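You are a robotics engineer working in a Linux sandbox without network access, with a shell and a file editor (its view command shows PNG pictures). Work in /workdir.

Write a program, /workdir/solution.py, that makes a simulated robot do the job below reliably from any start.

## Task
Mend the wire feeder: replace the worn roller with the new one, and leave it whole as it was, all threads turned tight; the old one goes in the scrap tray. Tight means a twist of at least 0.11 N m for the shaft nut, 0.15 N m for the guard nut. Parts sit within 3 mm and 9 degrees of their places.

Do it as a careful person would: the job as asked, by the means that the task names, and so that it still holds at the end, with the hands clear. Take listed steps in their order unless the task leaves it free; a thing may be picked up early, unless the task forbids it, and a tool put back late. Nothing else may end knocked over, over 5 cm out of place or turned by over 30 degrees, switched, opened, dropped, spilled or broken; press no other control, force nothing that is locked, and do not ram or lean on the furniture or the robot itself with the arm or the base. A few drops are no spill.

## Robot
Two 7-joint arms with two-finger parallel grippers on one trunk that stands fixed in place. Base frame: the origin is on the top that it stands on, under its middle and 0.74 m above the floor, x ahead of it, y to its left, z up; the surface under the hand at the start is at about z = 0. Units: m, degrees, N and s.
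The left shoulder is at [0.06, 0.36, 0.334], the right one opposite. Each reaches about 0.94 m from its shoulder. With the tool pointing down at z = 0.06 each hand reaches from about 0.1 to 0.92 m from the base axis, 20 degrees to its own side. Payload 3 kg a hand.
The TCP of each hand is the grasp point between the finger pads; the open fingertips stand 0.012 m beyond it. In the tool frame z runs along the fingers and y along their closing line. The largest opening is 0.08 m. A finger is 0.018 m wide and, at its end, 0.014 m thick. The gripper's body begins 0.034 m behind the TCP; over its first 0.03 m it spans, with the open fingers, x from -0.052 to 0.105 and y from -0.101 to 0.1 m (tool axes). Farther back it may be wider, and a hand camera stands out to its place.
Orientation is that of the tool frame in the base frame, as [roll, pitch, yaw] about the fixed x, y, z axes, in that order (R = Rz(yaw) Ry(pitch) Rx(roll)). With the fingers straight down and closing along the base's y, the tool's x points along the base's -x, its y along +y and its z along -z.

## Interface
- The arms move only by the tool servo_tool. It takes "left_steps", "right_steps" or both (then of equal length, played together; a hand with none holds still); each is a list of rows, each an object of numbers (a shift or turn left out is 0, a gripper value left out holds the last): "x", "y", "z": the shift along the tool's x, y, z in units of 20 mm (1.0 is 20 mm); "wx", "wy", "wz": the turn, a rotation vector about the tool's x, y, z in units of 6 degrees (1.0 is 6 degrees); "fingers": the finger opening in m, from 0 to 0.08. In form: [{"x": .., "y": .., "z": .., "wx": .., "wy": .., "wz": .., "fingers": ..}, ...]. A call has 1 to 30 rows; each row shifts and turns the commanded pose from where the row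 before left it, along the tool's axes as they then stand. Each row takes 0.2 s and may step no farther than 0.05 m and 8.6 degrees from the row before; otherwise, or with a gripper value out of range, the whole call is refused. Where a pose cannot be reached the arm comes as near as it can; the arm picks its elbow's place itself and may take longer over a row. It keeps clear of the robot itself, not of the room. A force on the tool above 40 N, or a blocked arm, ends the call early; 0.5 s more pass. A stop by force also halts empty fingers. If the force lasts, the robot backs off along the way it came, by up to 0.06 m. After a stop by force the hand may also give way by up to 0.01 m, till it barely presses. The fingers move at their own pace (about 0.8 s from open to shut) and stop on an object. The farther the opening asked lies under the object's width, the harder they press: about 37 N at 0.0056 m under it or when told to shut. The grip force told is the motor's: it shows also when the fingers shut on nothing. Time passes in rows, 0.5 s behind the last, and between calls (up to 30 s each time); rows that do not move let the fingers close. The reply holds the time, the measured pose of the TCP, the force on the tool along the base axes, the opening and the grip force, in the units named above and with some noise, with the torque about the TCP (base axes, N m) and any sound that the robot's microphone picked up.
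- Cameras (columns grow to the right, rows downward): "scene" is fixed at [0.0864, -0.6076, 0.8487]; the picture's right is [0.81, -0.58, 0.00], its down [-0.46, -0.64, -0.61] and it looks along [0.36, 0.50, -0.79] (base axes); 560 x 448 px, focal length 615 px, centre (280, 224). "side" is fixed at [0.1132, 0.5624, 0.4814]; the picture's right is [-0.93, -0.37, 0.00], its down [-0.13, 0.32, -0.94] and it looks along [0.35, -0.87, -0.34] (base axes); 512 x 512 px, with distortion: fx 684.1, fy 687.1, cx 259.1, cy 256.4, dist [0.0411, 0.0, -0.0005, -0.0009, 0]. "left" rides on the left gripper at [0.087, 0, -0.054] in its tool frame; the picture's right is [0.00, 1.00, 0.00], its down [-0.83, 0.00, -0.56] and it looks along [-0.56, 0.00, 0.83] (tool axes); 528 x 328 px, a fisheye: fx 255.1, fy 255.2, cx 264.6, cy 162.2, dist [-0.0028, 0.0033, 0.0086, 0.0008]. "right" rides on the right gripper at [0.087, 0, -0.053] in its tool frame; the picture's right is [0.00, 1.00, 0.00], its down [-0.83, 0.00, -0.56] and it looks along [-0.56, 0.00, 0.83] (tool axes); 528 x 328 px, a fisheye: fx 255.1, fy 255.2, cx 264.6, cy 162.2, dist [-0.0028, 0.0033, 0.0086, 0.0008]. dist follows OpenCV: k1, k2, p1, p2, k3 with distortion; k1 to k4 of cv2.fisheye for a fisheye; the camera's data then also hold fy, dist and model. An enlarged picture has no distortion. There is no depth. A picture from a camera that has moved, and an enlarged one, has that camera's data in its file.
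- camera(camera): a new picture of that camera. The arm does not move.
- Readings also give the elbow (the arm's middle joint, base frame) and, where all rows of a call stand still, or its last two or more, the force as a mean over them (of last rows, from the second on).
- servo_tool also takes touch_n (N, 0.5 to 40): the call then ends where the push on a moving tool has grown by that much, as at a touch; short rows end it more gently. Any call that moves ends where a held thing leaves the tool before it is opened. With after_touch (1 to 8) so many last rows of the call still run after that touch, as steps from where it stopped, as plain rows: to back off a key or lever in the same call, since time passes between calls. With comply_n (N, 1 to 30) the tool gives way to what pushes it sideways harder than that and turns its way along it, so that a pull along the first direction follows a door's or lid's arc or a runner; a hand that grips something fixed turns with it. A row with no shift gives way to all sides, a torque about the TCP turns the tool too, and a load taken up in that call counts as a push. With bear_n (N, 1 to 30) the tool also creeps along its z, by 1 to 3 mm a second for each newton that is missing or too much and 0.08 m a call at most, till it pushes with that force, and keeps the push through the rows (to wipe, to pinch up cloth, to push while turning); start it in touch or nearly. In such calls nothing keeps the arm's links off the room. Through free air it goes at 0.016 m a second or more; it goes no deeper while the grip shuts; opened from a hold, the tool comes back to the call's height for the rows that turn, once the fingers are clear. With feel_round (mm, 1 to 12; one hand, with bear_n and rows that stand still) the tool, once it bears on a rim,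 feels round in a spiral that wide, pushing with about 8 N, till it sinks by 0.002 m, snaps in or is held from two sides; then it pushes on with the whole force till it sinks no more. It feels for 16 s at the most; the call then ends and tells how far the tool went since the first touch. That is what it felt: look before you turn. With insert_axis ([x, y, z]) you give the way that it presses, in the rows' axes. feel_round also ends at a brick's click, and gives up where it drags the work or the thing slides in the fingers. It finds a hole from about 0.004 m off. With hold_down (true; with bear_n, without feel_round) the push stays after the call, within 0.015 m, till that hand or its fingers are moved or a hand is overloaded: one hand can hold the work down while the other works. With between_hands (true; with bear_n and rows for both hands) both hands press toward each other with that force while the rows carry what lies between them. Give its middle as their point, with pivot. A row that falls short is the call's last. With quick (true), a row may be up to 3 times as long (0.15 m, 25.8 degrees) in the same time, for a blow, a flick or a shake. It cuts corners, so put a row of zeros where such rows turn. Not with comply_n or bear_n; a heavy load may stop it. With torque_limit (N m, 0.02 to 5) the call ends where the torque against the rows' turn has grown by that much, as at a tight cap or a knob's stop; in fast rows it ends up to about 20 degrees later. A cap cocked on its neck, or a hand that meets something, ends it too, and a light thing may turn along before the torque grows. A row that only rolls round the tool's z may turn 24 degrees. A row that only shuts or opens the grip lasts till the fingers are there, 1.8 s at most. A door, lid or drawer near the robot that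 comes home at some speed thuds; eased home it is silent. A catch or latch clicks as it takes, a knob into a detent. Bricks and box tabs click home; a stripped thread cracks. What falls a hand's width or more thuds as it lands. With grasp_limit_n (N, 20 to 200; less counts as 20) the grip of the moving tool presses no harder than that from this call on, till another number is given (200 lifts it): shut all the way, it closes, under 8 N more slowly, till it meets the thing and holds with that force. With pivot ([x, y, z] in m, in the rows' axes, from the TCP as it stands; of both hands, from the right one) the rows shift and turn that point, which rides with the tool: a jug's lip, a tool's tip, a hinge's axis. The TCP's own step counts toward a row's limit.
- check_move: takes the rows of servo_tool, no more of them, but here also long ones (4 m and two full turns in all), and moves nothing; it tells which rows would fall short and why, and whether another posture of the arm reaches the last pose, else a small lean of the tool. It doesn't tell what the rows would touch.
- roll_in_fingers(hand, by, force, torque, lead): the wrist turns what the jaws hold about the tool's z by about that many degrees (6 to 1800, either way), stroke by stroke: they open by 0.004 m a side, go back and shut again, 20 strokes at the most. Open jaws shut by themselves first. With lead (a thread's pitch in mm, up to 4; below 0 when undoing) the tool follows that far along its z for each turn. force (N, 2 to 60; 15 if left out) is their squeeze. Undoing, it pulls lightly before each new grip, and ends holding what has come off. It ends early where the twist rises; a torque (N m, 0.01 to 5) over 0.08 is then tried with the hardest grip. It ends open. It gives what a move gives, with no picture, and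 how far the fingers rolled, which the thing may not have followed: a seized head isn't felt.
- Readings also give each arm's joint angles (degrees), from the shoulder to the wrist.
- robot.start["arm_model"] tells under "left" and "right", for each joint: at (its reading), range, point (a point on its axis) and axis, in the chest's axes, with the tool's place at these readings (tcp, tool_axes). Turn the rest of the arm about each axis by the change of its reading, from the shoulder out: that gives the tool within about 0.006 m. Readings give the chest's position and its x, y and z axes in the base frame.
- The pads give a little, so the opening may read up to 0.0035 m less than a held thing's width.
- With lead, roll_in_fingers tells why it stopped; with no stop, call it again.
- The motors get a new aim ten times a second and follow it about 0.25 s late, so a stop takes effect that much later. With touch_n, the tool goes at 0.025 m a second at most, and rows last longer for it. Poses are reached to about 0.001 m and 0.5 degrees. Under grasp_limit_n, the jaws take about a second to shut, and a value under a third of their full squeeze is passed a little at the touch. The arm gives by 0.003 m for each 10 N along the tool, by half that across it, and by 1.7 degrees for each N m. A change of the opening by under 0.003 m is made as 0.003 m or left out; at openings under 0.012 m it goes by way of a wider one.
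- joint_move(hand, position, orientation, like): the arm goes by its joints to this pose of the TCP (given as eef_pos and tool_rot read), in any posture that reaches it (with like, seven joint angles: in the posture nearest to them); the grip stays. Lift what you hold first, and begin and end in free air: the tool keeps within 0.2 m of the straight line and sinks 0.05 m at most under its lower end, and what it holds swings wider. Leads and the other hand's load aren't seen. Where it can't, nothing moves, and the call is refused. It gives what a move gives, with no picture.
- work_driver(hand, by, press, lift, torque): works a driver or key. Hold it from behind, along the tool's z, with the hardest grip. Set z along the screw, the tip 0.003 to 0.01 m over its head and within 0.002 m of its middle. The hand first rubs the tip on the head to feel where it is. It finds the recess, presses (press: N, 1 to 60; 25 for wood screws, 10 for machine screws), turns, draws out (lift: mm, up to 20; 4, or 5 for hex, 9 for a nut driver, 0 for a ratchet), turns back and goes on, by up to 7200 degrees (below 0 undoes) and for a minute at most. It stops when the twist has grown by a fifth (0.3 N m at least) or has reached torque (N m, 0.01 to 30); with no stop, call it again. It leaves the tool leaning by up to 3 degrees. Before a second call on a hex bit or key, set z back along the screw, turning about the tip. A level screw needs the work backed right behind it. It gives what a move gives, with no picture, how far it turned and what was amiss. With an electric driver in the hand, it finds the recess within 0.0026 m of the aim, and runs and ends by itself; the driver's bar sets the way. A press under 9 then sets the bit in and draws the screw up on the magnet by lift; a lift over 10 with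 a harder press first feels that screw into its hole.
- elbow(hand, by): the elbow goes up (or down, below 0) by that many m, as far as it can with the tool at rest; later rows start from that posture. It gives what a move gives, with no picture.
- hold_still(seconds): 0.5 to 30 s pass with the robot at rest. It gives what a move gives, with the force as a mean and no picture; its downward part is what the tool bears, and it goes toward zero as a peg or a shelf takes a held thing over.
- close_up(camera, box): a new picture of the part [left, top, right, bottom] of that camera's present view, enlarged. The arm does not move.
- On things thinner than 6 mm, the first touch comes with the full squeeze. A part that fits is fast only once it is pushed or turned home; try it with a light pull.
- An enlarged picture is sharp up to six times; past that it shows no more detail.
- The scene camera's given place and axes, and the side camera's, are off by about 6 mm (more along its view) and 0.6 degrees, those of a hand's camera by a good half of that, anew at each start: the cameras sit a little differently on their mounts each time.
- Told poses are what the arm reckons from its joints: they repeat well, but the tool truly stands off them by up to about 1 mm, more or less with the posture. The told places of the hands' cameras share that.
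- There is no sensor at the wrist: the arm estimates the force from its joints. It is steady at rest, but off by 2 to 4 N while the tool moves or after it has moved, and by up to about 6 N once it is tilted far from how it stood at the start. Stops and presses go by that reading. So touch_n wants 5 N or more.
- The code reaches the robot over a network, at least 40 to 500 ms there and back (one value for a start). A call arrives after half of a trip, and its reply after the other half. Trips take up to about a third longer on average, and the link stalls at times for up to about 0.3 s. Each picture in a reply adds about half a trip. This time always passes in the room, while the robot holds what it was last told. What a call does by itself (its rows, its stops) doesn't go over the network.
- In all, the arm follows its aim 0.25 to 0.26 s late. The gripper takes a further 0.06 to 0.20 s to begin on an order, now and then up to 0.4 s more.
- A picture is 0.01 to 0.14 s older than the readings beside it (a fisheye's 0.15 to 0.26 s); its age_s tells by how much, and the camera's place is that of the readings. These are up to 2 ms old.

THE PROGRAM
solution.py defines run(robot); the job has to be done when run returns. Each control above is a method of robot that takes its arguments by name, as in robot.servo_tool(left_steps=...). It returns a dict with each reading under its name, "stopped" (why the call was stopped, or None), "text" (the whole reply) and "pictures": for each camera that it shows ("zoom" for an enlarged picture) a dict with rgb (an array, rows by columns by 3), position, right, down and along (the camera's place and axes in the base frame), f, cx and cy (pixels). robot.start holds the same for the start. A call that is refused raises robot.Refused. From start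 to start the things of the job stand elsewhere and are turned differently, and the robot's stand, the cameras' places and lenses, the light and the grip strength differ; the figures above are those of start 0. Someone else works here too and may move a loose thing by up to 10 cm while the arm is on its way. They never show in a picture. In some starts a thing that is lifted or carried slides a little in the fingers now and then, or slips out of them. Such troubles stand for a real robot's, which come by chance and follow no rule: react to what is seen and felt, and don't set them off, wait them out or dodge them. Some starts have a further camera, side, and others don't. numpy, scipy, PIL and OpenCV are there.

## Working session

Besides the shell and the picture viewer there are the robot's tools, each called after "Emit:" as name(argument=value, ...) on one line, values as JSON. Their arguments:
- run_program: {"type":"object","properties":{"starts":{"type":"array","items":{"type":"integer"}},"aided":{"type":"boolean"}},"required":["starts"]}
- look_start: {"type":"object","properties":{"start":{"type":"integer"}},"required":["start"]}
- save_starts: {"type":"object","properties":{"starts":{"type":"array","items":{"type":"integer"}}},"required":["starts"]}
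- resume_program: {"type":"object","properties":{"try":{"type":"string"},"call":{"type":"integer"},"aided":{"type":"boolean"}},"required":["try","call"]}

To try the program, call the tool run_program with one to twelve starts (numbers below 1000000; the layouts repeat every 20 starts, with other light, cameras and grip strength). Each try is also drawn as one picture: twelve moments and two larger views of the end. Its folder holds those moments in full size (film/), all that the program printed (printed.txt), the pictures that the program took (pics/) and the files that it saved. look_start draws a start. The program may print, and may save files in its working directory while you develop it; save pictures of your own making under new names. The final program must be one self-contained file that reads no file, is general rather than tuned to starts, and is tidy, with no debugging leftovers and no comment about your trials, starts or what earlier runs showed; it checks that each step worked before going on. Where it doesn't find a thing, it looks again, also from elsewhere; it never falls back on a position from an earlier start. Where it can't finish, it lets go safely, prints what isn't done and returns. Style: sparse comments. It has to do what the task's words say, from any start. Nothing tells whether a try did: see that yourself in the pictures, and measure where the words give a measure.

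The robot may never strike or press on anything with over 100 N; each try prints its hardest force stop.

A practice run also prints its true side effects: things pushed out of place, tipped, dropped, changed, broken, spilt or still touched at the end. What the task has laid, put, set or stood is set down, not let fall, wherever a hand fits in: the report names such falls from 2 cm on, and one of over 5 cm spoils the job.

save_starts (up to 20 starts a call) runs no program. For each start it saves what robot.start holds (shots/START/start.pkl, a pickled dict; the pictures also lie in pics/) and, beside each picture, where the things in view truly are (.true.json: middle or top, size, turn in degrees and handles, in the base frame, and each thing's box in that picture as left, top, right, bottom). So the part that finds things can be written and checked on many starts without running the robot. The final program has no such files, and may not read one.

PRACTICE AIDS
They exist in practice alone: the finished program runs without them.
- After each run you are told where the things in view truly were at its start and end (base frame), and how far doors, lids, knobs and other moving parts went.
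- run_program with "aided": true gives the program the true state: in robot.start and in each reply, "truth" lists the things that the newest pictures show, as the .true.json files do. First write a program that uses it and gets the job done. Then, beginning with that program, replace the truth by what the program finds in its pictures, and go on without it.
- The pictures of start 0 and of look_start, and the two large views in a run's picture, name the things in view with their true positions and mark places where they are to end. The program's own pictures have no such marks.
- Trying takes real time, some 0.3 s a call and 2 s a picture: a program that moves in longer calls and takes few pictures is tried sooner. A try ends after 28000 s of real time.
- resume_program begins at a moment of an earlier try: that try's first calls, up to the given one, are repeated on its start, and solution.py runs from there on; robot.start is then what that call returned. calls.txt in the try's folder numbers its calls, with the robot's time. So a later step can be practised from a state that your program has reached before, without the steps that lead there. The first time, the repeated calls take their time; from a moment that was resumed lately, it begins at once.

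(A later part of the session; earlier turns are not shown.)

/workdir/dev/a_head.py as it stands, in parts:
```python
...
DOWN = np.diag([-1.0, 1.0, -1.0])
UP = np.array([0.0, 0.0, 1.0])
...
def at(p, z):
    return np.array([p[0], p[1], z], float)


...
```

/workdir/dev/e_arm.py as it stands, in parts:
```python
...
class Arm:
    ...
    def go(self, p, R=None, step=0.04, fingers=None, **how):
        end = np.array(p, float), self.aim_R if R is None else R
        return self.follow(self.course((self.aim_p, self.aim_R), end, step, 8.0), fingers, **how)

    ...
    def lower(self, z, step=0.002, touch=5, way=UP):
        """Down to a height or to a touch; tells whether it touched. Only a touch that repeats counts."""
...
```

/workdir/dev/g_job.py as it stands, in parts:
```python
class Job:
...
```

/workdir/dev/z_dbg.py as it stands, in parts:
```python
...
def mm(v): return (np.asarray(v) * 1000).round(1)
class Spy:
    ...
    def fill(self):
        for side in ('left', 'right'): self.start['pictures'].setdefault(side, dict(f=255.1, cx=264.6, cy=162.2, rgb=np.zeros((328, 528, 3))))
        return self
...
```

```bash
cd /workdir; sed -n 330,600p dev/g_job.py; cat dev/z_dbg.py dev/y_drop.py dev/lg.sh dev/mk.sh dev/ed.py
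```

```text
                if part.state != 'loose' or self.pick(self.left, part):
                    return
            except OutOfReach:
                self.fetch(part)
        raise Stuck(f'the {part.name} could not be picked up')

    def stand_up(self, part):
        for _ in range(6):
            if part.state != 'loose' or part.stands():
                return
            self.take(part)
            if part.state == 'held':
                self.park(self.left, part)
        raise Stuck(f'the {part.name} could not be stood up')

    def find_tray_again(self, arm):
        room = self.room
        self.use(arm)
        way = at(room.tray - arm.base, 0)
        p = at(arm.base, 0.28) + way * np.clip(np.linalg.norm(way), 0.36, 0.7) / np.linalg.norm(way)
        for yaw in (0, 90, -90):
            arm.hover(p, facing(arm.bearing(p) + 180 * (np.linalg.norm(way) > 0.7 or np.linalg.norm(way) < 0.36) + yaw))
            score, tray, tray_yaw = find_tray([arm.look()], room.tray, 0.13)
            if score > 0.6:
                room.tray, room.tray_yaw = tray, tray_yaw
                return
        raise Stuck('the tray was not found')

    def put_in_tray(self, arm, part):
        room = self.room
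        level, bearing = pitch_of(part.twist.T), arm.bearing(room.tray)
        options = []
        for shift in ((0, 0), (0.018, 0), (-0.018, 0), (0.018, 0.012), (-0.018, 0.012), (0.018, -0.012), (-0.018, -0.012)):
            spot = room.tray + turn('z', room.tray_yaw) @ [*shift, 0]
            for tilt in (0, 12, -12, 22, -22, 32, -32):
                lean = turn('z', bearing) @ turn('y', tilt) @ turn('z', -bearing)
                for yaw in range(0, 360, 15):
                    R = lean @ facing(room.tray_yaw + yaw, level)
                    options.append((abs(tilt) / 12 + 50 * np.hypot(*shift), self.resting(part, spot, R), R, part.width + 0.008))
        plan = self.choose(arm, options, part)
        if plan is None:
            raise OutOfReach('the tray is out of reach')
        return self.set_down(arm, part, plan)

    def scrap(self, arm, part):
        for _ in range(8):
            if part.state == 'held' or self.pick(arm, part):
                placed = self.put_in_tray(arm, part)
                if placed and part.stands() and not self.inspect(arm, part, part.p, 0.012):
                    self.search(part)
                self.find_tray_again(arm)
                if placed and self.room.off_tray(part.p) < -0.012:
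                    part.state = 'scrapped'
                    return
        raise Stuck(f'the {part.name} does not stay in the tray')

    # Work on the feeder

    def seat_pose(self, part, yaw=None):
        if yaw is None:
            yaw = self.room.yaw + (0 if part is self.yoke else -90)
        return self.room.on_feeder(part.seat) + UP * (part.waist + PINCH), facing(yaw)

    def reach_for(self, arm, part, yaw=None):
        p, R = self.seat_pose(part, yaw)
        p[2] += part.p[2] - part.seat[2]
        if not arm.hover(p, R, fingers=min(part.width + 0.012, 0.08)):
            raise Stuck(f'the {part.name} is out of reach')
        arm.go(at(p, part.p[2] + part.height + 0.024), R, step=0.02)
        return not arm.lower(p[2], step=0.005, touch=8)

    def lift_off(self, arm, part):
        for _ in range(3):
            if self.reach_for(arm, part) and self.close_on(arm, part):
                self.draw_up(arm, part)
                return
            arm.grip(part.width + 0.014)
        raise Stuck(f'the {part.name} could not be taken off')

    def draw_up(self, arm, part):
        """Lifts the held part off its pin, trying a little to the side where it catches."""
        foot = arm.aim_p + self.leeway(part)
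        clear = part.tip + 0.004 + part.lift(arm.R @ part.twist) - (arm.R @ part.offset)[2]
        for shift in (0, 0.001, 0.002, -0.001):
            arm.go(foot + turn('z', self.room.yaw) @ [shift, 0, 0], touch_n=20)
            if arm.go(at(arm.aim_p, max(clear, foot[2] + 0.004)), step=0.002, touch_n=8):
                return
            foot[2] = max(foot[2], arm.p[2] - 0.003)
        raise Stuck(f'the {part.name} does not come free')

    def leeway(self, part):
        """The yoke passes close by the shaft nut, so it's kept to its pins' far side."""
        return turn('z', self.room.yaw) @ [0.001 * (part is self.yoke), 0, 0]

    def unscrew(self, arm, nut):
        if not self.reach_for(arm, nut, arm.easy_yaw(nut.p) - STROKE / 2):
            raise Stuck(f'the {nut.name} could not be gripped')
        p = arm.aim_p.copy()
        for _ in range(16):
            if not self.close_on(arm, nut):
                raise Stuck(f'the {nut.name} could not be gripped')
            z = arm.p[2]
            arm.wind(STROKE / 2, -PULL)
            if arm.p[2] > z + 0.7 * PULL and arm.force[2] > -4:
                self.draw_up(arm, nut)
                return
            nut.state, nut.p[2] = 'seated', min(nut.p[2] + STROKE / 360 * LEAD, nut.seat[2] + THREAD)
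            arm.grip(nut.width + 0.01)
            arm.go(at(p, nut.p[2] + nut.waist + PINCH), touch_n=20)
            arm.wind(-STROKE / 2)
        raise Stuck(f'the {nut.name} does not come off')

    def slide_on(self, arm, part):
        """Lowers the held part over its pin, down to its seat or to the start of its thread."""
        rest = at(self.room.on_feeder(part.seat), part.seat[2] + THREAD * bool(part.tight))
        R = turn('z', self.room.yaw) @ part.twist.T if part is self.yoke else self.seat_pose(part)[1]
        goal = rest - R @ part.offset
        if not (self.choose(arm, [(0, goal, R, 0.078)], part) if part is self.yoke else self.fits_seat(part, part.twist)):
            return False
        start = goal + UP * (part.tip - rest[2] + 0.008) + self.leeway(part)
        if not arm.carry(start, R):
            return False
        for shift in (0, 0.003, -0.003):
            aside = R[:, 0] * [shift, shift, 0]
            arm.go(start + aside + UP * 0.004, R, step=0.015)
            if part is self.yoke and not arm.lower(start[2] - 0.011):
                arm.go(arm.aim_p - self.leeway(part), touch_n=10)
            for _ in range(3):
                arm.lower(goal[2] - 0.004)
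                if arm.p[2] < goal[2] + 0.0016:
                    return True
                arm.servo([{'z': 0.0}] * 5, bear_n=8, feel_round=2 if part is self.yoke else 3, insert_axis=(-R[2]).tolist())
                arm.sync()
                # The part may have slid down in the fingers, so the hand stops a little early.
                if 'two sides' in (arm.stopped or '') and arm.p[2] < goal[2] + 0.007:
                    return True
            arm.go(at(arm.aim_p, start[2]), step=0.005)
        return False

    def twist_of(self, arm):
        """Drags the shut jaws round the knurl of a nut that is home; gives the peak torque."""
        torques = []
        for _ in range(24):
            arm.roll(5)
            torques.append(arm.torque[2])
        ripple = np.mean(np.array(torques) * np.exp(1j * np.radians(60 * np.arange(24))))
        self.felt = np.mean(torques), 2 * abs(ripple)
        return np.mean(torques) + 2 * abs(ripple)

    def screw_down(self, arm, nut):
        home = self.seat_pose(nut)[0]
        p = at(arm.aim_p, home[2] + THREAD)
        arm.wind(-STROKE / 2, 0.0015)
        for stroke in range(16):
            arm.grip(nut.width + 0.01)
            p[2] = max(p[2] - STROKE / 360 * LEAD, home[2])
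            arm.go(p, touch_n=20)
            arm.wind(STROKE / 2)
            if not self.close_on(arm, nut):
                nut.state = 'lost'
                raise Slipped(nut)
            if stroke * STROKE >= 360 * THREAD / LEAD and self.twist_of(arm) > nut.tight:
                return
            arm.wind(-STROKE / 2, 0.001)
        raise Stuck(f'the {nut.name} does not get tight')

    def height_of(self, arm, part):
        """How far over its seat the part's foot is, by a touch on its top."""
        p, R = self.seat_pose(part)
        z = part.seat[2] + part.height + 0.012
        arm.rise(0.14)
        arm.go(at(p, max(arm.aim_p[2], 0.14)), R, fingers=0.01 if part.tip > z - 0.012 else 0.0)
        arm.go(at(p, z + 0.02), R, step=0.02)
        arm.lower(z - 0.005)
        height = arm.p[2] - z
        arm.rise()
        return height

    def persist(self, step, part):
        """Does a step, and goes on with it from where the part lands if it slips."""
        for _ in range(8):
            try:
                if part.state == 'lost':
                    self.search(part)
                if part is not self.yoke:
                    self.stand_up(part)
                return step(part)
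            except Slipped:
                continue
        raise Stuck(f'the {part.name} keeps slipping')

    def remove(self, part):
        arm = self.use(self.right if part is self.yoke else self.left)
        for _ in range(5):
            if part.state == 'seated':
                (self.unscrew if part.tight else self.lift_off)(arm, part)
            elif part.state == 'loose' and self.room.off_feeder(part.middle()) < 0:
                self.pick(arm, part)
            else:
                break
        else:
            raise Stuck(f'the {part.name} could not be taken off')
        if part is self.worn:
            try:
                self.scrap(arm, part)
            except OutOfReach:
                if arm.load:
                    self.park(arm, part, self.right)
        elif part is self.yoke:
            arm.stand_by()
        elif arm.load:
            self.park(arm, part)

    def fetch(self, part):
        """The right hand brings a part into the left one's reach, putting the yoke back meanwhile."""
        busy = self.right.load is self.yoke
        if busy:
            self.persist(self.fit, self.yoke)
        try:
            if self.pick(self.right, part):
                self.park(self.right, part, self.left)
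        except Slipped:
            self.search(part)
        if busy:
            self.persist(self.remove, self.yoke)

    def fit(self, part):
        for _ in range(8):
            arm = self.use(self.right if self.right.load is part else self.left)
            if part is not self.yoke:
                self.stand_up(part)
            self.take(part)
            if part.state == 'seated':
                if not (self.reach_for(arm, part) and self.close_on(arm, part)):
                    self.search(part)
                    continue
                arm.lower(arm.p[2] - 0.004, touch=10)
            elif not self.slide_on(arm, part):
                self.park(arm, part, self.left)
                continue
            self.seated(part)
            if part.tight:
                self.screw_down(arm, part)
            arm.grip(part.width + 0.01)
            self.seated(part)
            if abs(self.height_of(arm, part)) < 0.002:
                return
            self.search(part)
        raise Stuck(f'the {part.name} does not go on')

    def work(self):
        self.survey()
        for part in self.parts[:-1]:
            self.persist(self.remove, part)
        for part in (self.new, *self.parts[4::-1]):
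            self.persist(self.fit, part)
        if self.worn.state != 'scrapped':
            self.persist(lambda part: self.scrap(self.right, part), self.worn)
        self.left.stand_by()
        self.right.stand_by()


def run(robot):
    job = Job(robot)
    try:
        job.work()
    except (Stuck, Slipped) as trouble:
        print('Not done:', trouble)


# ---- development logging
import pickle, traceback, time as _time
_f = open('log.txt', 'w')
LOG, TRUTH, NOW, DEPTH = [], {}, [0.0], [0]
TRUE_NAME = {'guard': 'roller guard', 'yoke': 'pressure yoke', 'collar': 'shaft collar'}
np.set_printoptions(precision=4, suppress=True, linewidth=250)
def P(*a): print('%6.1f' % NOW[0], ' ' * DEPTH[0], *a, file=_f, flush=True)
def mm(v): return (np.asarray(v) * 1000).round(1)
class Spy:
    def __init__(self, robot): self._r = robot; self.start = robot.start; self.Refused = robot.Refused; self.n = 0; self.upd(robot.start)
    def fill(self):
        for side in ('left', 'right'): self.start['pictures'].setdefault(side, dict(f=255.1, cx=264.6, cy=162.2, rgb=np.zeros((328, 528, 3))))
        return self
    def upd(self, r):
        NOW[0] = r.get('time', NOW[0])
        for t in r.get('truth') or []:
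            t['c'] = np.array(t.get('centre', t.get('top'))); t['t'] = NOW[0]; TRUTH[t['name']] = t
    def __getattr__(self, name):
        def call(**kw):
            self.n += 1
            r = getattr(self._r, name)(**kw); self.upd(r)
            if name == 'check_move':
                if 'short' in r['text']: P('   no reach:', r['text'][29:110])
            elif r.get('stopped') and ('as much as was asked' not in r['stopped']): P('   #%d' % self.n, name, 'STOP', r['stopped'][:150])
            return r
        return call
def tr(part):
    t = TRUTH.get(TRUE_NAME.get(part.name, part.name))
    return 'true %s y%s t%s' % (mm(t['c']).astype(int), t['yaw'], t.get('tilt')) if t else 'true ?'
def brief(a):
    if isinstance(a, Part): return a.name
    if isinstance(a, Arm): return a.side[0].upper()
    if isinstance(a, np.ndarray): return 'y%.0f/p%.0f' % (heading(a), pitch_of(a)) if a.ndim == 2 else str(mm(a))
    if isinstance(a, tuple): return '(' + ' '.join(map(brief, a)) + ')'
    if isinstance(a, list): return '[%d]' % len(a)
    if isinstance(a, float): return '%.4f' % a
    return str(a)
def spy(cls, name, enter=False):
    f = getattr(cls, name)
    def g(self, *a, **k):
        if enter: P('>', name, *map(brief, a), '#%d' % SPY.n)
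        DEPTH[0] += 1
        try: r = f(self, *a, **k)
        finally: DEPTH[0] -= 1
        arm = next((x for x in (self, *a) if isinstance(x, Arm)), None); part = next((x for x in a if isinstance(x, Part)), None)
        if not enter or r is not None:
            P(name, *([] if enter else map(brief, a)), '->', brief(r), *(['| tcp', mm(arm.p), 'F', arm.force, 'w', arm.width] if arm and name not in ('choose', 'inspect') else []), *(['| est', mm(part.p), '%.0f t%.0f %s' % (heading(part.R), tilt_of(part.R), part.state), tr(part)] if part and part.p is not None and name != 'choose' else []))
        return r
    setattr(cls, name, g)
for n in ('remove', 'fit', 'fetch', 'search', 'pick', 'slide_on', 'unscrew', 'screw_down', 'scrap', 'park', 'locate'): spy(Job, n, True)
for n in ('measure_feeder', 'inspect', 'choose', 'close_on', 'set_down', 'twist_of', 'height_of', 'still_there', 'draw_up', 'find_tray_again'): spy(Job, n)
spy(Arm, 'lower'); spy(Arm, 'swing_to'); spy(Arm, 'carry')
_look = Arm.look
def look(self, *a):
    v = _look(self, *a)
    pic = dict(v.pic); pic['rgb'] = cv2.imencode('.jpg', pic['rgb'], [1, 95])[1]
    LOG.append(dict(t=NOW[0], n=SPY.n, pic=pic, R=self.R.copy(), p=self.p.copy(), w=self.width, fix=self.fix.copy(), white=np.ones(3) if self.white is None else self.white.copy(), side=self.side, args=a, truth={k: dict(t) for k, t in TRUTH.items()}))
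    return v
Arm.look = look
_roll = Arm.roll
def roll(self, by, first=0.0):
    z = self.p[2]; _roll(self, by, first)
    if abs(by) > 100 and self.width < 0.027: P('roll %d dz %.1f' % (by, (self.p[2] - z) * 1e3), mm(self.p), 'F', self.force, 'Tz', self.torque[2], 'w', self.width, self.q.round().astype(int), *[tr(p) for p in (JOB.guard_nut, JOB.shaft_nut) if apart(JOB.room.on_feeder(p.seat), self.p) < 0.01])
Arm.roll = roll
_tw = Job.twist_of
def twist_of(self, arm):
    r = _tw(self, arm); P('felt %.3f %.3f' % self.felt); return r
Job.twist_of = twist_of
_cl = Arm.check_load
def check_load(self):
    try: _cl(self)
    except Slipped as e: P('SLIP', e.args[0].name, mm(e.args[0].p)); print('slip', e.args[0].name, 'z%d' % (e.args[0].p[2] * 1e3), end='; '); raise
Arm.check_load = check_load
_fp = fit_pose
def fit_pose(views, part, near, span, relief):
    s, p, R = r = _fp(views, part, near, span, relief)
    P('fit_pose %d views %.2f' % (len(views), s), mm(p + R[:, 2] * part.height / 2), 't%.0f' % tilt_of(R), tr(part)); return r
_se = Job.search
def search(self, part):
    first = part.p is None; _se(self, part)
    if not first: print('found', part.name, mm(part.p - self.room.shaft).astype(int), 't%.0f' % tilt_of(part.R), end='; ')
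Job.search = search
def run(robot):
    global SPY, JOB
    SPY = Spy(robot).fill(); JOB = Job(SPY)
    try:
        JOB.work(); print('DONE', end='')
    except Exception as e:
        P(traceback.format_exc()); print('FAIL', repr(e), end='')
    finally:
        P('end', mm(JOB.room.shaft) if JOB.room.shaft is not None else None, JOB.room.yaw); pickle.dump(LOG, open('log.pkl', 'wb'))


# ---- development: injected drops
FUSE = dict(t=None, z=None, part=None, left=4, p=0.3, only=None, rng=None)
_servo = Arm.servo
def servo(self, rows, **how):
    F = FUSE
    if F['rng'] is None: F['rng'] = np.random.default_rng(int(SPY.start['pictures']['scene']['rgb'].sum()) if 'scene' in SPY.start['pictures'] else 0)
    if not self.load:
        if F['part'] == self.side: F['part'] = None
    elif F['part'] != self.side and 'z' in rows[-1] and 'x' in rows[-1]:
        F['part'], F['z'] = self.side, self.p[2]
        ok = F['left'] > 0 and (F['only'] is None or self.load.name in F['only']) and F['rng'].random() < F['p']
        F['t'] = F['rng'].uniform(0.3, 4.5) if ok else None
    if self.load and F['t'] is not None and F['part'] == self.side and 'bear_n' not in how:
        z = self.p[2]
        for k, r in enumerate(rows):
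            z += self.R[2] @ [r.get(a, 0) * 0.02 for a in 'xyz']
            if z > F['z'] + 0.012: F['z'] = -1
            if F['z'] < 0: F['t'] -= 0.2
            if F['t'] < 0:
                F['t'] = None; F['left'] -= 1
                rows = [dict(r) for r in rows[:k + 2]]
                rows[k]['fingers'] = min(0.08, self.width + 0.004)
                self.read(self.robot.servo_tool(**{self.side + '_steps': rows}))
                self.sync(); P('INJECT', self.load.name, mm(self.p)); print('inj', end=' ')
                return _servo(self, [{'fingers': 0.0}], grasp_limit_n=GRIP)
        if F['z'] < 0: F['t'] -= 0.6
    return _servo(self, rows, **how)
Arm.servo = servo
# usage: lg.sh run from_pattern [n]
sed -n "/$2/,\$p" /workdir/runs/$1/log.txt | grep -v "roll -\?[0-9]\|close_on L .* nut -> True\|^ *File\|^    [a-z]\|\^^\|Traceback" | sed 's/  */ /g; s/\[ /[/g; s/ \]/]/g' | cut -c1-${4:-170} | head -${3:-40}
cd /workdir/dev; cat a_head.py b_view.py c_find.py d_part.py e_arm.py f_room.py g_job.py > ../solution.py
for k in "$@"; do cat $k.py >> ../solution.py; done
python3 -m pyflakes ../solution.py 2>/dev/null | grep -v redefin; python3 -m py_compile ../solution.py
import re
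class F:
    def __init__(self,n): self.p='/workdir/dev/%s.py'%n; self.s=open(self.p).read()
    def __enter__(self): return self
    def __exit__(self,t,*a):
        if t is None: open(self.p,'w').write(self.s)
    def sub(self,name,new):
        m=re.search(r'^    def %s\(.*?(?=\n    def |\n    # |\n\ndef |\n\nclass |\Z)'%name, self.s, re.S|re.M); assert m,name
        self.s=self.s[:m.start()]+(new.strip('\n')+'\n' if new else '')+self.s[m.end()+(0 if new else 1):]
    def fn(self,name,new):
        m=re.search(r'^def %s\(.*?(?=\n\n\S|\Z)'%name, self.s, re.S|re.M); assert m,name
        self.s=self.s[:m.start()]+new.strip('\n')+'\n'+self.s[m.end():]
    def rep(self,a,b):
        assert self.s.count(a)>=1,a
        self.s=self.s.replace(a,b)
```

```bash
cd /workdir; bash dev/lg.sh 035_start221 "remove yoke" 30 220; echo ------; bash dev/lg.sh 034_start201 "remove yoke" 20 220; echo -----; grep -n "STOP" runs/035_start222/log.txt | grep -v "touch\|push on" | head; cat runs/035_start222/printed.txt | tail -5; grep -h felt runs/035*/log.txt
```

```text
 180.4 > remove yoke #101
 186.4 swing_to [330. 120. 330.] y-90/p0 -> True | tcp [330. 120.8 329.1] F [-1. -1.5 2.2] w 0.0253
 193.4 lower 0.0800 -> False | tcp [346.1 -229.7 79.6] F [1. -0.5 2.7] w 0.08
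 195.1 close_on R yoke -> True | tcp [346.1 -229.6 79.4] F [1. 0. 2.3] w 0.0693 | est [345.2 -229.7 45.] -0 t0 held true [345 -230 60] y-90.0 t0
 JOB.work(); print('DONE', end='')
 (self.unscrew if part.tight else self.lift_off)(arm, part)
<run_path>.Stuck: the yoke does not come free

 202.9 end [318.3 -229.6 0.] -0.2219447500257015
------
 239.0 > remove yoke #158
 245.1 swing_to [330. 120. 330.] y-90/p0 -> True | tcp [329.4 119.9 330.] F [-0.4 1.2 0.9] w 0.08
 252.2 lower 0.0800 -> False | tcp [344.9 -229.3 80.1] F [0.8 1. 1.6] w 0.08
 253.9 close_on R yoke -> True | tcp [344.8 -229.5 79.9] F [0.3 1.1 2.8] w 0.0694 | est [344.3 -229.8 45.] 0 true [345 -230 60] y-90.0 t0
 264.0 draw_up R yoke -> None | tcp [345.6 -229.7 170.6] F [1.7 2.3 -1.8] w 0.0694 | est [344.3 -229.8 45.] 0 true [345 -230 151] y-90.0 t0
 265.8 INJECT yoke [344.9 -229.4 226.4]
 277.4 swing_to [220. -150. 330.] y0/p0 -> True | tcp [220.2 -149.8 329.9] F [0.3 0.6 -0.7] w 0.08
 302.1 swing_to [345. -230. 220.] y0/p0 -> True | tcp [345. -230.4 220.3] F [-0.3 0.4 -0.4] w 0.08
 304.1 > remove yoke #201
 314.7 lower 0.0800 -> False | tcp [344.8 -229.6 80.] F [1.1 1.5 0.2] w 0.08
 316.3 close_on R yoke -> True | tcp [344.9 -229.6 80.] F [0.1 3. 1.1] w 0.0694 | est [344.3 -229.8 45.] 0 true [345 -230 60] y-90.0 t0
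 324.5 > remove shaft nut #215
 325.7 #216 servo_tool STOP stopped in row 3 (right hand): the held thing left the tool; the commanded pose is now the measured one
 325.7 INJECT yoke [344.8 -229.8 133.1]
 356.9 > remove shaft nut #237
 356.9 > unscrew L shaft nut #237
 366.4 lower 0.0920 -> False | tcp [317.9 -229.7 91.3] F [-1.8 0.9 0.9] w 0.0347
 449.0 draw_up L shaft nut -> None | tcp [317.8 -229.9 170.] F [0. 0.3 0.8] w 0.0226 | est [317.3 -229.9 78.3] 0 true [319 -229 160] y-80.0 t0
 449.0 > park L shaft nut #285
 449.0 choose L [24] shaft nut 4 -> ([274. 14.5 19.4] y-90/p0 0.0346)
-----
193: 659.2       #365 servo_tool STOP stopped in row 5 (right hand): it sank and bears again, or is held from two sides; the commanded pose is now the measured one
278: 913.1       #534 servo_tool STOP stopped in row 3 (left hand): the force on the tool passed its limit at 56 N (the readings are from after the stop) (hand on the other arm); the comma
found guard [-167  232    0] t0; found worn roller [-119 -211    4] t0; DONE 591.2    felt 0.223 0.156
 814.7    felt 0.197 0.137
 616.7    felt 0.130 0.106
 879.2    felt 0.049 0.143
 684.3    felt 0.110 0.081
 879.4    felt 0.143 0.128
```

```bash
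cd /workdir; sed -n 255,300p runs/035_start222/log.txt | sed 's/  */ /g' | cut -c1-230; tail -30 runs/035_start221/calls.txt | cut -c1-260; ls runs/035_start221
```

```text
 888.2 lower 0.1250 -> True | tcp [ 367.7 -277.4 130.6] F [1. 0. 2.1] w 0.0
 889.3 height_of L guard nut -> 0.0006 | tcp [ 368.6 -277.1 169.3] F [1. 1.8 1.9] w 0.0 | est [ 368.6 -277.5 99. ] 0 t0 seated true [ 368 -278 108] y169.0 t0
 889.3 > scrap R worn roller #510
 889.3 > pick R worn roller #510
 892.2 no reach: row 6, 7, 8, 9 (row 6: the arm would meet the other arm; short by 0.026 m and 5.0
 892.2 no reach: row 6, 7, 8, 9 (row 6: the arm would meet the other arm; short by 0.07 m and 6.0 
 892.2 no reach: row 6, 7, 8, 9 (row 6: the arm would meet the other arm; short by 0.028 m and 4.0
 892.2 no reach: row 6, 7, 8, 9 (row 6: the arm would meet the other arm; short by 0.051 m and 5.0
 892.2 no reach: row 6, 7, 8, 9 (row 6: the arm would meet the other arm; short by 0.028 m and 4.0
 892.2 no reach: row 6, 7, 8, 9 (row 6: the arm would meet the other arm; short by 0.035 m and 4.0
 892.2 no reach: row 8, 9, 10, 11 (row 8: the arm would meet the other arm; short by 0.087 m and 2
 892.2 no reach: row 7, 8, 9 (row 7: the arm would meet the other arm; short by 0.049 m and 0.0 de
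 892.2 no reach: row 6, 7, 8, 9 (row 6: the arm would meet the other arm; short by 0.056 m and 5.0
 892.2 no reach: row 8, 9, 10 (row 8: the arm would meet the other arm; short by 0.08 m and 28.0 d
 892.2 no reach: row 6, 7, 8, 9 (row 6: the arm would meet the other arm; short by 0.07 m and 11.0
 892.2 no reach: row 6, 7, 8, 9 (row 6: the arm would meet the other arm; short by 0.079 m and 8.0
 892.2 no reach: row 6, 7, 8, 9 (row 6: the arm would meet the other arm; short by 0.066 m and 9.0
 892.2 no reach: row 6, 7, 8, 9 (row 6: the arm would meet the other arm; short by 0.071 m and 9.0
 892.2 no reach: row 6, 7, 8, 9 (row 6: the arm would meet the other arm; short by 0.012 m and 1.0
 892.2 no reach: row 8, 9, 10 (row 8: the arm would meet the other arm; short by 0.084 m and 28.0 
 892.2 no reach: row 8, 9 (row 8: the arm would meet the other arm; short by 0.064 m and 22.0 degr
 892.2 choose R [1560] worn roller -> ([394.6 75.8 18.5] y126/p-24 0.0514)
 910.3 swing_to [394.6 75.8 370. ] y126/p-24 -> True | tcp [396.5 74.1 366.4] F [ 4.9 -27.2 10.5] w 0.0517
 913.1 #534 servo_tool STOP stopped in row 3 (left hand): the force on the tool passed its limit at 56 N (the readings are from after the stop) (hand on the other arm); the comma
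 915.9 inspect R worn roller [393.2 77.7 0. ] 0.0120 -> False | est [393.2 77.7 0. ] 150 t0 loose true [393 78 8] y60.0 t0
 921.0 still_there R worn roller -> True | tcp [396.4 70.9 57.7] F [ 0.9 -3.1 1.5] w 0.0517 | est [393.2 77.7 0. ] 150 t0 loose true [393 78 8] y60.0 t0
 924.0 lower 0.0185 -> False | tcp [396.8 71. 19.8] F [ 1.3 -2.6 -0.4] w 0.0517
 925.6 close_on R worn roller -> True | tcp [396.9 70.8 19.9] F [ 0.8 -1.2 2.7] w 0.035 | est [393.2 77.7 0. ] 150 t0 held true [392 77 8] y59.0 t0
 925.6 pick -> True | tcp [396.9 70.8 19.9] F [ 0.8 -1.2 2.7] w 0.035 | est [393.2 77.7 0. ] 150 t0 held true [392 77 8] y59.0 t0
 925.6 choose R [1176] worn roller -> ([ 259.3 -443.3 25.8] y168/p-35 0.0454)
 939.0 swing_to [ 259.3 -443.3 370. ] y168/p-35 -> True | tcp [ 259. -442.1 369.4] F [ 2.6 -2.9 0.9] w 0.035
 940.7 carry [ 259.3 -443.3 25.8] y168/p-35 -> True | tcp [ 258.4 -443.4 170.4] F [ 0.9 -1. 0.1] w 0.035
 944.6 lower 0.0378 -> False | tcp [ 259.4 -444.3 38. ] F [ 0. -1.9 -0.2] w 0.035
 949.6 lower 0.0178 -> True | tcp [ 259.9 -443.6 25.9] F [ 2.2 -1.6 0.2] w 0.035
 953.2 > search worn roller #556
 953.2 > locate worn roller [ 248.6 -440.4 8.1] 0.0343 #556
 965.5 swing_to [ 278.2 -388.2 220. ] y-120/p0 -> False | tcp [ 291.1 -330.9 220.4] F [-0.1 -1. 0.8] w 0.0802
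 965.5 no reach: ow 2 (row 2: the arm would meet the other arm; short by 0.035 m and 30.0 degrees;
 965.5 no reach: ow 1 (row 1: the arm would meet the other arm; short by 0.013 m and 5.0 degrees; 
 965.5 no reach: ow 1 (row 1: the arm would meet the other arm; short by 0.012 m and 7.0 degrees; 
 965.5 no reach: ow 2, 3 (row 2: the arm would meet the other arm; short by 0.009 m and 11.0 degre
 965.5 no reach: ow 2 (row 2: the arm would meet the other arm; short by 0.014 m and 13.0 degrees;
 965.5 no reach: ow 2 (row 2: the arm would meet the other arm; short by 0.012 m and 13.0 degrees;
 965.5 no reach: ow 3 (row 3: the arm would meet the other arm; short by 0.015 m and 21.0 degrees;
 965.5 no reach: ow 3 (row 3: the arm would meet the other arm; short by 0.014 m and 23.0 degrees;
 965.5 no reach: ow 4 (row 4: the arm would meet the other arm; short by 0.015 m and 32.0 degrees;
88 157.7 s servo_tool
89 158.7 s servo_tool
90 160.6 s servo_tool
91 161.6 s servo_tool
92 162.4 s servo_tool
93 165.1 s servo_tool
94 165.3 s check_move
95 169.4 s servo_tool
96 170.3 s servo_tool
97 172.1 s servo_tool
98 175.7 s servo_tool
99 177.2 s servo_tool
100 178.2 s servo_tool
101 180.4 s servo_tool
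102 183.5 s servo_tool
103 185.6 s joint_move
104 186.4 s servo_tool
105 189.1 s servo_tool
106 190.5 s servo_tool
107 191.9 s servo_tool
108 193.4 s servo_tool
109 195.1 s servo_tool
110 196.3 s servo_tool
111 197.2 s servo_tool
112 198.0 s servo_tool
113 198.9 s servo_tool
114 199.9 s servo_tool
115 200.7 s servo_tool
116 201.6 s servo_tool
117 202.9 s servo_tool
calls.txt
film
film.png
log.pkl
log.txt
pics
printed.txt
solution.py
```

```bash
cd /workdir; grep -n "worn roller" runs/035_start222/log.txt | sed 's/  */ /g' | cut -c1-230 | head -20;  sed -n 300,345p runs/035_start222/log.txt | grep -v "no reach" | sed 's/  */ /g' | cut -c1-230; sed -n 515,545p runs/035_start222/calls.txt | grep -v check_move
```

```text
89: 357.1 > remove worn roller #186
91: 366.7 close_on L worn roller -> True | tcp [ 368.2 -230.2 68.4] F [ 0.4 -1.1 0.5] w 0.0376 | est [ 368.5 -229.5 49. ] 0 t0 held true [ 368 -230 57] y-90.0 t0
92: 372.3 draw_up L worn roller -> None | tcp [ 368.4 -230.4 106. ] F [ 0.4 0. -0.9] w 0.0376 | est [ 368.5 -229.5 49. ] 0 t0 held true [ 368 -230 95] y-90.0 t0
93: 372.3 > scrap L worn roller #192
111: 372.3 choose L [1176] worn roller -> None
112: 372.3 > park L worn roller R #209
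113: 372.3 choose L [24] worn roller 4 -> ([394.3 78.6 19.4] y60/p-0 0.0494)
117: 394.0 set_down L worn roller ([394.3 78.6 19.4] y60/p-0 0.0494) -> True | tcp [393.7 78.4 170.1] F [-0.4 -0.9 0.2] w 0.0498 | est [393.2 77.7 0. ] 150 t0 loose true [393 78 8] y60.0 t0
257: 889.3 > scrap R worn roller #510
258: 889.3 > pick R worn roller #510
276: 892.2 choose R [1560] worn roller -> ([394.6 75.8 18.5] y126/p-24 0.0514)
279: 915.9 inspect R worn roller [393.2 77.7 0. ] 0.0120 -> False | est [393.2 77.7 0. ] 150 t0 loose true [393 78 8] y60.0 t0
280: 921.0 still_there R worn roller -> True | tcp [396.4 70.9 57.7] F [ 0.9 -3.1 1.5] w 0.0517 | est [393.2 77.7 0. ] 150 t0 loose true [393 78 8] y60.0 t0
282: 925.6 close_on R worn roller -> True | tcp [396.9 70.8 19.9] F [ 0.8 -1.2 2.7] w 0.035 | est [393.2 77.7 0. ] 150 t0 held true [392 77 8] y59.0 t0
284: 925.6 choose R [1176] worn roller -> ([ 259.3 -443.3 25.8] y168/p-35 0.0454)
289: 953.2 > search worn roller #556
290: 953.2 > locate worn roller [ 248.6 -440.4 8.1] 0.0343 #556
307: 986.3 set_down R worn roller ([ 259.3 -443.3 25.8] y168/p-35 0.0454) -> True | tcp [ 299.3 -620.3 379.7] F [ 3.5 -1.3 1.1] w 0.046 | est [ 249.5 -440.5 4. ] -90 t0 loose true [ 248 -442 12] y102.0 t0
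308: 991.0 inspect R worn roller [ 249.5 -440.5 4. ] 0.0120 -> True | est [ 248.1 -438.3 4. ] 0 t0 loose true [ 248 -442 12] y102.0 t0
 969.6 swing_to [ 278.2 -388.2 240. ] y-120/p0 -> False | tcp [ 278.8 -386.8 239.5] F [-0.1 1.1 1.6] w 0.0802
 976.1 swing_to [ 278.2 -388.2 240. ] y30/p0 -> False | tcp [ 278.2 -387.5 240.7] F [0.1 1.9 0.7] w 0.0802
 984.8 swing_to [ 278.2 -388.2 240. ] y150/p0 -> False | tcp [ 277.7 -387.8 239.8] F [0.3 0. 1.2] w 0.0802
 986.3 fit_pose 3 views 0.84 [ 249.5 -440.5 13. ] t3 true [ 248 -442 12] y102.0 t0
 986.3 locate -> True | est [ 249.5 -440.5 4. ] -90 t0 loose true [ 248 -442 12] y102.0 t0
 986.3 set_down R worn roller ([ 259.3 -443.3 25.8] y168/p-35 0.0454) -> True | tcp [ 299.3 -620.3 379.7] F [ 3.5 -1.3 1.1] w 0.046 | est [ 249.5 -440.5 4. ] -90 t0 loose true [ 248 -442 12] y102.0 t0
 991.0 inspect R worn roller [ 249.5 -440.5 4. ] 0.0120 -> True | est [ 248.1 -438.3 4. ] 0 t0 loose true [ 248 -442 12] y102.0 t0
1001.2 swing_to [330. 120. 330.] y-90/p0 -> True | tcp [330.3 120.3 329.9] F [ 0.8 -1.1 0.2] w 0.0802
1007.1 find_tray_again R -> None | tcp [ 391.3 -501.4 279.2] F [ 1.1 -0.6 2. ] w 0.046
1012.3 end [ 368.5 -229.5 0. ] 0.08853924206409514
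530 903.7 s servo_tool
531 905.1 s servo_tool
532 907.9 s joint_move
533 910.3 s servo_tool
534 913.1 s servo_tool
535 914.3 s hold_still
536 914.6 s camera
537 915.9 s hold_still
538 916.1 s close_up
539 919.8 s servo_tool
540 921.0 s hold_still
541 921.2 s close_up
542 924.0 s servo_tool
543 925.6 s servo_tool
545 930.7 s servo_tool
```

View /workdir/runs/035_start222/film.png

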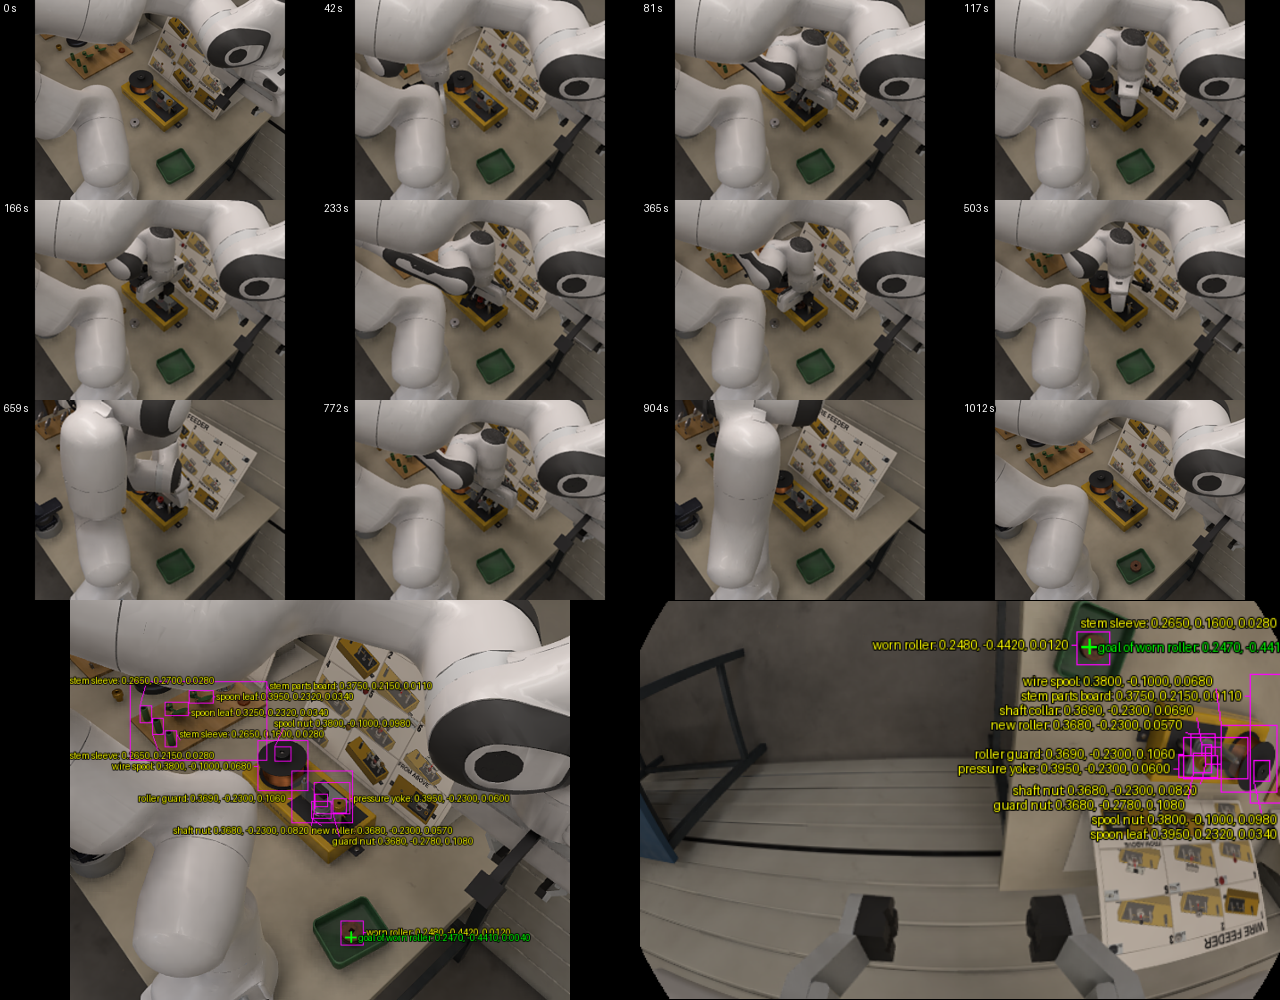

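```bash
cd /workdir; cat dev/x_yoke.py; cat > dev/x_t.py <<'E'


def run(robot):
    global SPY, JOB
    SPY = Spy(robot).fill(); JOB = j = Job(SPY)
    j.room.shaft = np.array([0.3183, -0.2296, 0]); j.room.yaw = -0.22
    arm = j.right
    def show(t): print(t, mm(arm.p), 'F', arm.force, 'T', arm.torque, arm.width, (arm.stopped or '')[:90], np.round(Rotation.from_matrix(DOWN.T @ arm.R).as_rotvec(degrees=True), 2))
    show('start')
    arm.aim_p = np.array([0.3453, -0.2297, 0.080]); arm.aim_p = arm.p.copy()
    arm.go(arm.aim_p + [0.001, 0, 0], touch_n=20); show('aside')
    for k in range(14):
        arm.go(arm.aim_p + UP * 0.002, step=0.002, touch_n=15); show('up')
E
bash dev/mk.sh z_dbg x_t
```

```text
def run(robot):
    global SPY, JOB
    SPY = Spy(robot).fill(); JOB = Job(SPY); A = JOB.right
    A.grip(0.08)
    for dx, z in ((0.027, 0.080), (0.034, 0.080), (0.020, 0.080), (0.031, 0.076), (0.027, 0.076), (0.034, 0.076)):
        A.go([0.318 + dx, -0.13, z + 0.015], facing(0)); A.lower(z, 0.003, 10); A.grip(); out = []
        for k in range(12):
            A.go(A.aim_p + UP * 0.002, touch_n=30); SPY.camera(camera='right') if k % 4 == 3 else 0
            t = TRUTH['pressure yoke']; out.append('%.0f/%.0f/%d,%d' % (A.p[2] * 1e3, A.force[2], t['c'][2] * 1e3, t['tilt']))
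            if A.width < 0.06: break
        P(dx, z, A.width, out)
        if A.width > 0.06: A.lower(z - 0.003, 0.002, 8); P('down', mm(A.p))
        A.grip(0.08); A.go(at(A.p, 0.11))
    for pitch in (40,):
        R = facing(0, pitch)
```

Emit:
resume_program(try="035_start221", call=109, aided=true)

```text
start 221: the program ran to its end; ended at 211 s after 15 calls; force stops 0; side effects: wf yoke is still touched; picture: runs/036_start221/film.png
truly, at the start (base frame, m): new roller middle [0.208, -0.195, 0.008], turned -112.0 degrees; shaft collar middle [0.318, -0.23, 0.069], turned -90.0 degrees; pressure yoke middle [0.345, -0.23, 0.06], turned -90.0 degrees; roller guard middle [0.318, -0.23, 0.106], turned -90.0 degrees; shaft nut middle [0.318, -0.23, 0.082], turned -90.0 degrees; guard nut middle [0.318, -0.278, 0.109], turned -90.0 degrees; worn roller middle [0.318, -0.23, 0.057], turned -90.0 degrees; scrap top [0.273, -0.419, 0.004], turned -93.0 degrees; feeder leaflet middle [0.58, -0.18, 0.133], turned -94.0 degrees; scrap tray middle [0.273, -0.419, 0.015], turned -93.0 degrees; spool nut middle [0.33, -0.1, 0.098], turned -90.0 degrees; centre disc middle [0.425, 0.17, 0.014], turned 90.0 degrees; wire spool middle [0.33, -0.1, 0.068], turned -90.0 degrees
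truly, at the end (base frame, m): new roller middle [0.208, -0.195, 0.008], turned -112.0 degrees; shaft collar middle [0.318, -0.23, 0.069], turned -90.0 degrees; pressure yoke middle [0.345, -0.23, 0.089], turned -90.0 degrees; roller guard middle [0.178, -0.099, 0.011], turned 0.0 degrees; shaft nut middle [0.318, -0.23, 0.082], turned -90.0 degrees; guard nut middle [0.275, 0.014, 0.01], turned -121.0 degrees; worn roller middle [0.318, -0.23, 0.057], turned -90.0 degrees; scrap top [0.273, -0.419, 0.004], turned -93.0 degrees; spool nut middle [0.33, -0.1, 0.098], turned -90.0 degrees; wire spool middle [0.33, -0.1, 0.068], turned -90.0 degrees; scrap tray middle [0.273, -0.419, 0.015], turned -93.0 degrees; feeder leaflet middle [0.58, -0.18, 0.133], turned -94.0 degrees; spoon leaf middle [0.345, 0.232, 0.034], turned -90.0 degrees; centre disc middle [0.425, 0.17, 0.014], turned 90.0 degrees; stem parts board middle [0.325, 0.215, 0.011], turned -90.0 degrees; petal holder middle [0.425, 0.255, 0.019], turned -90.0 degrees
start [ 346.1 -229.7   79.4] F [1.  0.  2.3] T [-0.07  0.09  0.08] 0.0693  [-0.1 -0.2 -0. ]
aside [ 346.6 -229.7   79.4] F [0.2 0.8 2.2] T [-0.06 -0.03  0.04] 0.0693 stopped in row 1 (right hand): the force on the tool changed by as much as was asked; the  [-0.1 -0.3 -0. ]
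up [ 346.4 -229.6   81.8] F [2.4 0.9 0.3] T [-0.05  0.14  0.05] 0.0693  [-0.2 -0.3 -0. ]
up [ 346.3 -229.7   83.8] F [ 1.7  1.8 -0.7] T [-0.16  0.15  0.  ] 0.0693  [-0.1 -0.3 -0. ]
up [ 346.2 -229.6   85.6] F [ 2.4  2.6 -0.8] T [-0.28  0.22  0.03] 0.0693  [-0.2 -0.2 -0.1]
up [ 346.3 -229.7   87.8] F [ 2.4  1.3 -1.6] T [-0.15  0.11  0.06] 0.0693  [-0.2 -0.2 -0.1]
up [ 346.1 -229.7   89.4] F [ 1.7  1.1 -1.4] T [-0.14  0.08  0.03] 0.0693  [-0.2 -0.3 -0.1]
up [ 346.1 -229.9   91.4] F [ 2.9  1.2 -0.8] T [-0.14  0.17  0.02] 0.0693  [-0.2 -0.2 -0.1]
up [ 346.2 -229.9   93.3] F [ 2.6  1.5 -1.8] T [-0.1   0.1   0.05] 0.0693  [-0.2 -0.2 -0. ]
up [ 346.4 -229.7   95.8] F [ 0.5  0.9 -3.1] T [-0.07 -0.07  0.03] 0.0693  [-0.2 -0.3 -0.1]
up [ 346.  -229.9   97.1] F [-0.2  0.6 -1.8] T [-0.05 -0.11 -0.02] 0.0693  [-0.2 -0.2 -0. ]
up [ 346.3 -229.7   99.5] F [ 1.3 -0.3  0.3] T [0.07 0.06 0.04] 0.0693  [-0.2 -0.3 -0.1]
up [ 346.2 -229.9  101.3] F [ 1.6 -0.5 -1. ] T [0.11 0.12 0.05] 0.0693  [-0.2 -0.3 -0.1]
up [ 346.2 -229.6  103. ] F [ 2.   1.1 -1.5] T [-0.08  0.11  0.05] 0.0693  [-0.2 -0.2 -0.1]
up [ 346.1 -229.9  105.6] F [ 2.2  0.8 -0.8] T [-0.07  0.16  0.06] 0.0693  [-0.2 -0.2 -0. ]
up [ 346.2 -229.8  107.8] F [ 2.  -0.2 -1.1] T [-0.05  0.17  0.07] 0.0693  [-0.2 -0.3 -0.1]
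```

```bash
cd /workdir; cat > dev/x_t.py <<'E'


def run(robot):
    global SPY, JOB
    SPY = Spy(robot).fill(); JOB = j = Job(SPY)
    j.room.shaft = np.array([0.3183, -0.2296, 0]); j.room.yaw = -0.22
    arm = j.right
    def show(t): print(t, mm(arm.p), 'F', arm.force, (arm.stopped or '')[15:50])
    for dx, touch in ((0.001, 8), (0.0, 8), (0.001, 12), (0.0, 12), (0.0005, 15)):
        print('---', dx, touch)
        x0 = np.array([0.3458, -0.2297, 0.0797])
        arm.go(at(x0, arm.aim_p[2]) + [dx, 0, 0], touch_n=20); show('aside')
        for k in range(8):
            ok = arm.go(at(arm.aim_p, 0.107), step=0.002, touch_n=touch); show('up')
            if ok: break
        arm.go(at(x0, arm.aim_p[2]), touch_n=20)
        arm.lower(0.079, touch=8); show('down')
E
bash dev/mk.sh z_dbg x_t
```

```text
(no output)
```

Emit:
resume_program(try="035_start221", call=109, aided=true)

```text
start 221: the program ran to its end; ended at 224 s after 25 calls; force stops 0; side effects: wf yoke is still touched; picture: runs/037_start221/film.png
truly, at the start (base frame, m): new roller middle [0.208, -0.195, 0.008], turned -112.0 degrees; shaft collar middle [0.318, -0.23, 0.069], turned -90.0 degrees; pressure yoke middle [0.345, -0.23, 0.06], turned -90.0 degrees; roller guard middle [0.318, -0.23, 0.106], turned -90.0 degrees; shaft nut middle [0.318, -0.23, 0.082], turned -90.0 degrees; guard nut middle [0.318, -0.278, 0.109], turned -90.0 degrees; worn roller middle [0.318, -0.23, 0.057], turned -90.0 degrees; scrap top [0.273, -0.419, 0.004], turned -93.0 degrees; feeder leaflet middle [0.58, -0.18, 0.133], turned -94.0 degrees; scrap tray middle [0.273, -0.419, 0.015], turned -93.0 degrees; spool nut middle [0.33, -0.1, 0.098], turned -90.0 degrees;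 centre disc middle [0.425, 0.17, 0.014], turned 90.0 degrees; wire spool middle [0.33, -0.1, 0.068], turned -90.0 degrees
truly, at the end (base frame, m): new roller middle [0.208, -0.195, 0.008], turned -112.0 degrees; shaft collar middle [0.318, -0.23, 0.069], turned -90.0 degrees; pressure yoke middle [0.344, -0.231, 0.085], turned -90.0 degrees; roller guard middle [0.178, -0.099, 0.011], turned 0.0 degrees; shaft nut middle [0.318, -0.23, 0.082], turned -90.0 degrees; guard nut middle [0.275, 0.014, 0.01], turned -121.0 degrees; worn roller middle [0.318, -0.23, 0.057], turned -90.0 degrees; scrap top [0.273, -0.419, 0.004], turned -93.0 degrees; spool nut middle [0.33, -0.1, 0.098], turned -90.0 degrees; wire spool middle [0.33, -0.1, 0.068], turned -90.0 degrees; scrap tray middle [0.273, -0.419, 0.015], turned -93.0 degrees; feeder leaflet middle [0.58, -0.18, 0.133], turned -94.0 degrees; stem sleeve middle [0.215, 0.16, 0.028], turned 90.0 degrees; spoon leaf middle [0.345, 0.232, 0.034], turned -90.0 degrees; centre disc middle [0.425, 0.17, 0.014], turned 90.0 degrees; spoon leaf middle [0.275, 0.232, 0.034], turned -90.0 degrees
--- 0.001 8
aside [ 346.  -229.7   79.4] F [0.7 0.4 2.1] 
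up [ 346.1 -229.8  107.6] F [ 2.1  2.1 -1.5] 
down [ 346.  -229.4  103.9] F [1.5 0.8 5. ] 3 (right hand): the force on the to
--- 0.0 8
aside [ 346.  -229.4  104. ] F [0.8 1.6 2.2] 
up [ 345.5 -230.4  107.2] F [-0.5  1.1 -1.1] 
down [ 345.5 -230.   104. ] F [2.2 2.2 5.4] 3 (right hand): the force on the to
--- 0.001 12
aside [ 346.2 -229.3  103.8] F [1.6 1.9 1.3] 
up [ 346.6 -229.6  107.3] F [1.4 0.5 0.8] 
down [ 345.9 -229.6  104.1] F [1.2 0.9 3.1] 3 (right hand): the force on the to
--- 0.0 12
aside [ 345.8 -229.6  104.1] F [1.4 1.2 1.1] 
up [ 345.8 -229.4  106.8] F [ 1.5  0.5 -1.6] 
down [ 345.5 -229.3  103.9] F [2.3 2.  2.2] 3 (right hand): the force on the to
--- 0.0005 15
aside [ 346.2 -230.3  104. ] F [0.3 1.  0.5] 
up [ 346.1 -230.1  106.5] F [2.4 1.1 0.1] 
down [ 345.7 -230.2  103.8] F [1.6 1.  5.1] 3 (right hand): the force on the to
```

```bash
cd /workdir; ls shots | wc -l; python3 - <<'E'
import glob, json
from PIL import Image
ims=[]
for s in range(20):
    f=glob.glob(f'shots/{s}/pics/*scene.png') or glob.glob(f'shots/{s}/*scene.png')
    if f: ims.append(Image.open(f[0]).crop((0,0,400,260)).resize((300,195)))
W=Image.new('RGB',(1500,195*4))
for k,im in enumerate(ims): W.paste(im,(300*(k%5),195*(k//5)))
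W.save('m1.png'); print(len(ims))
E
```

```text
20
20
```

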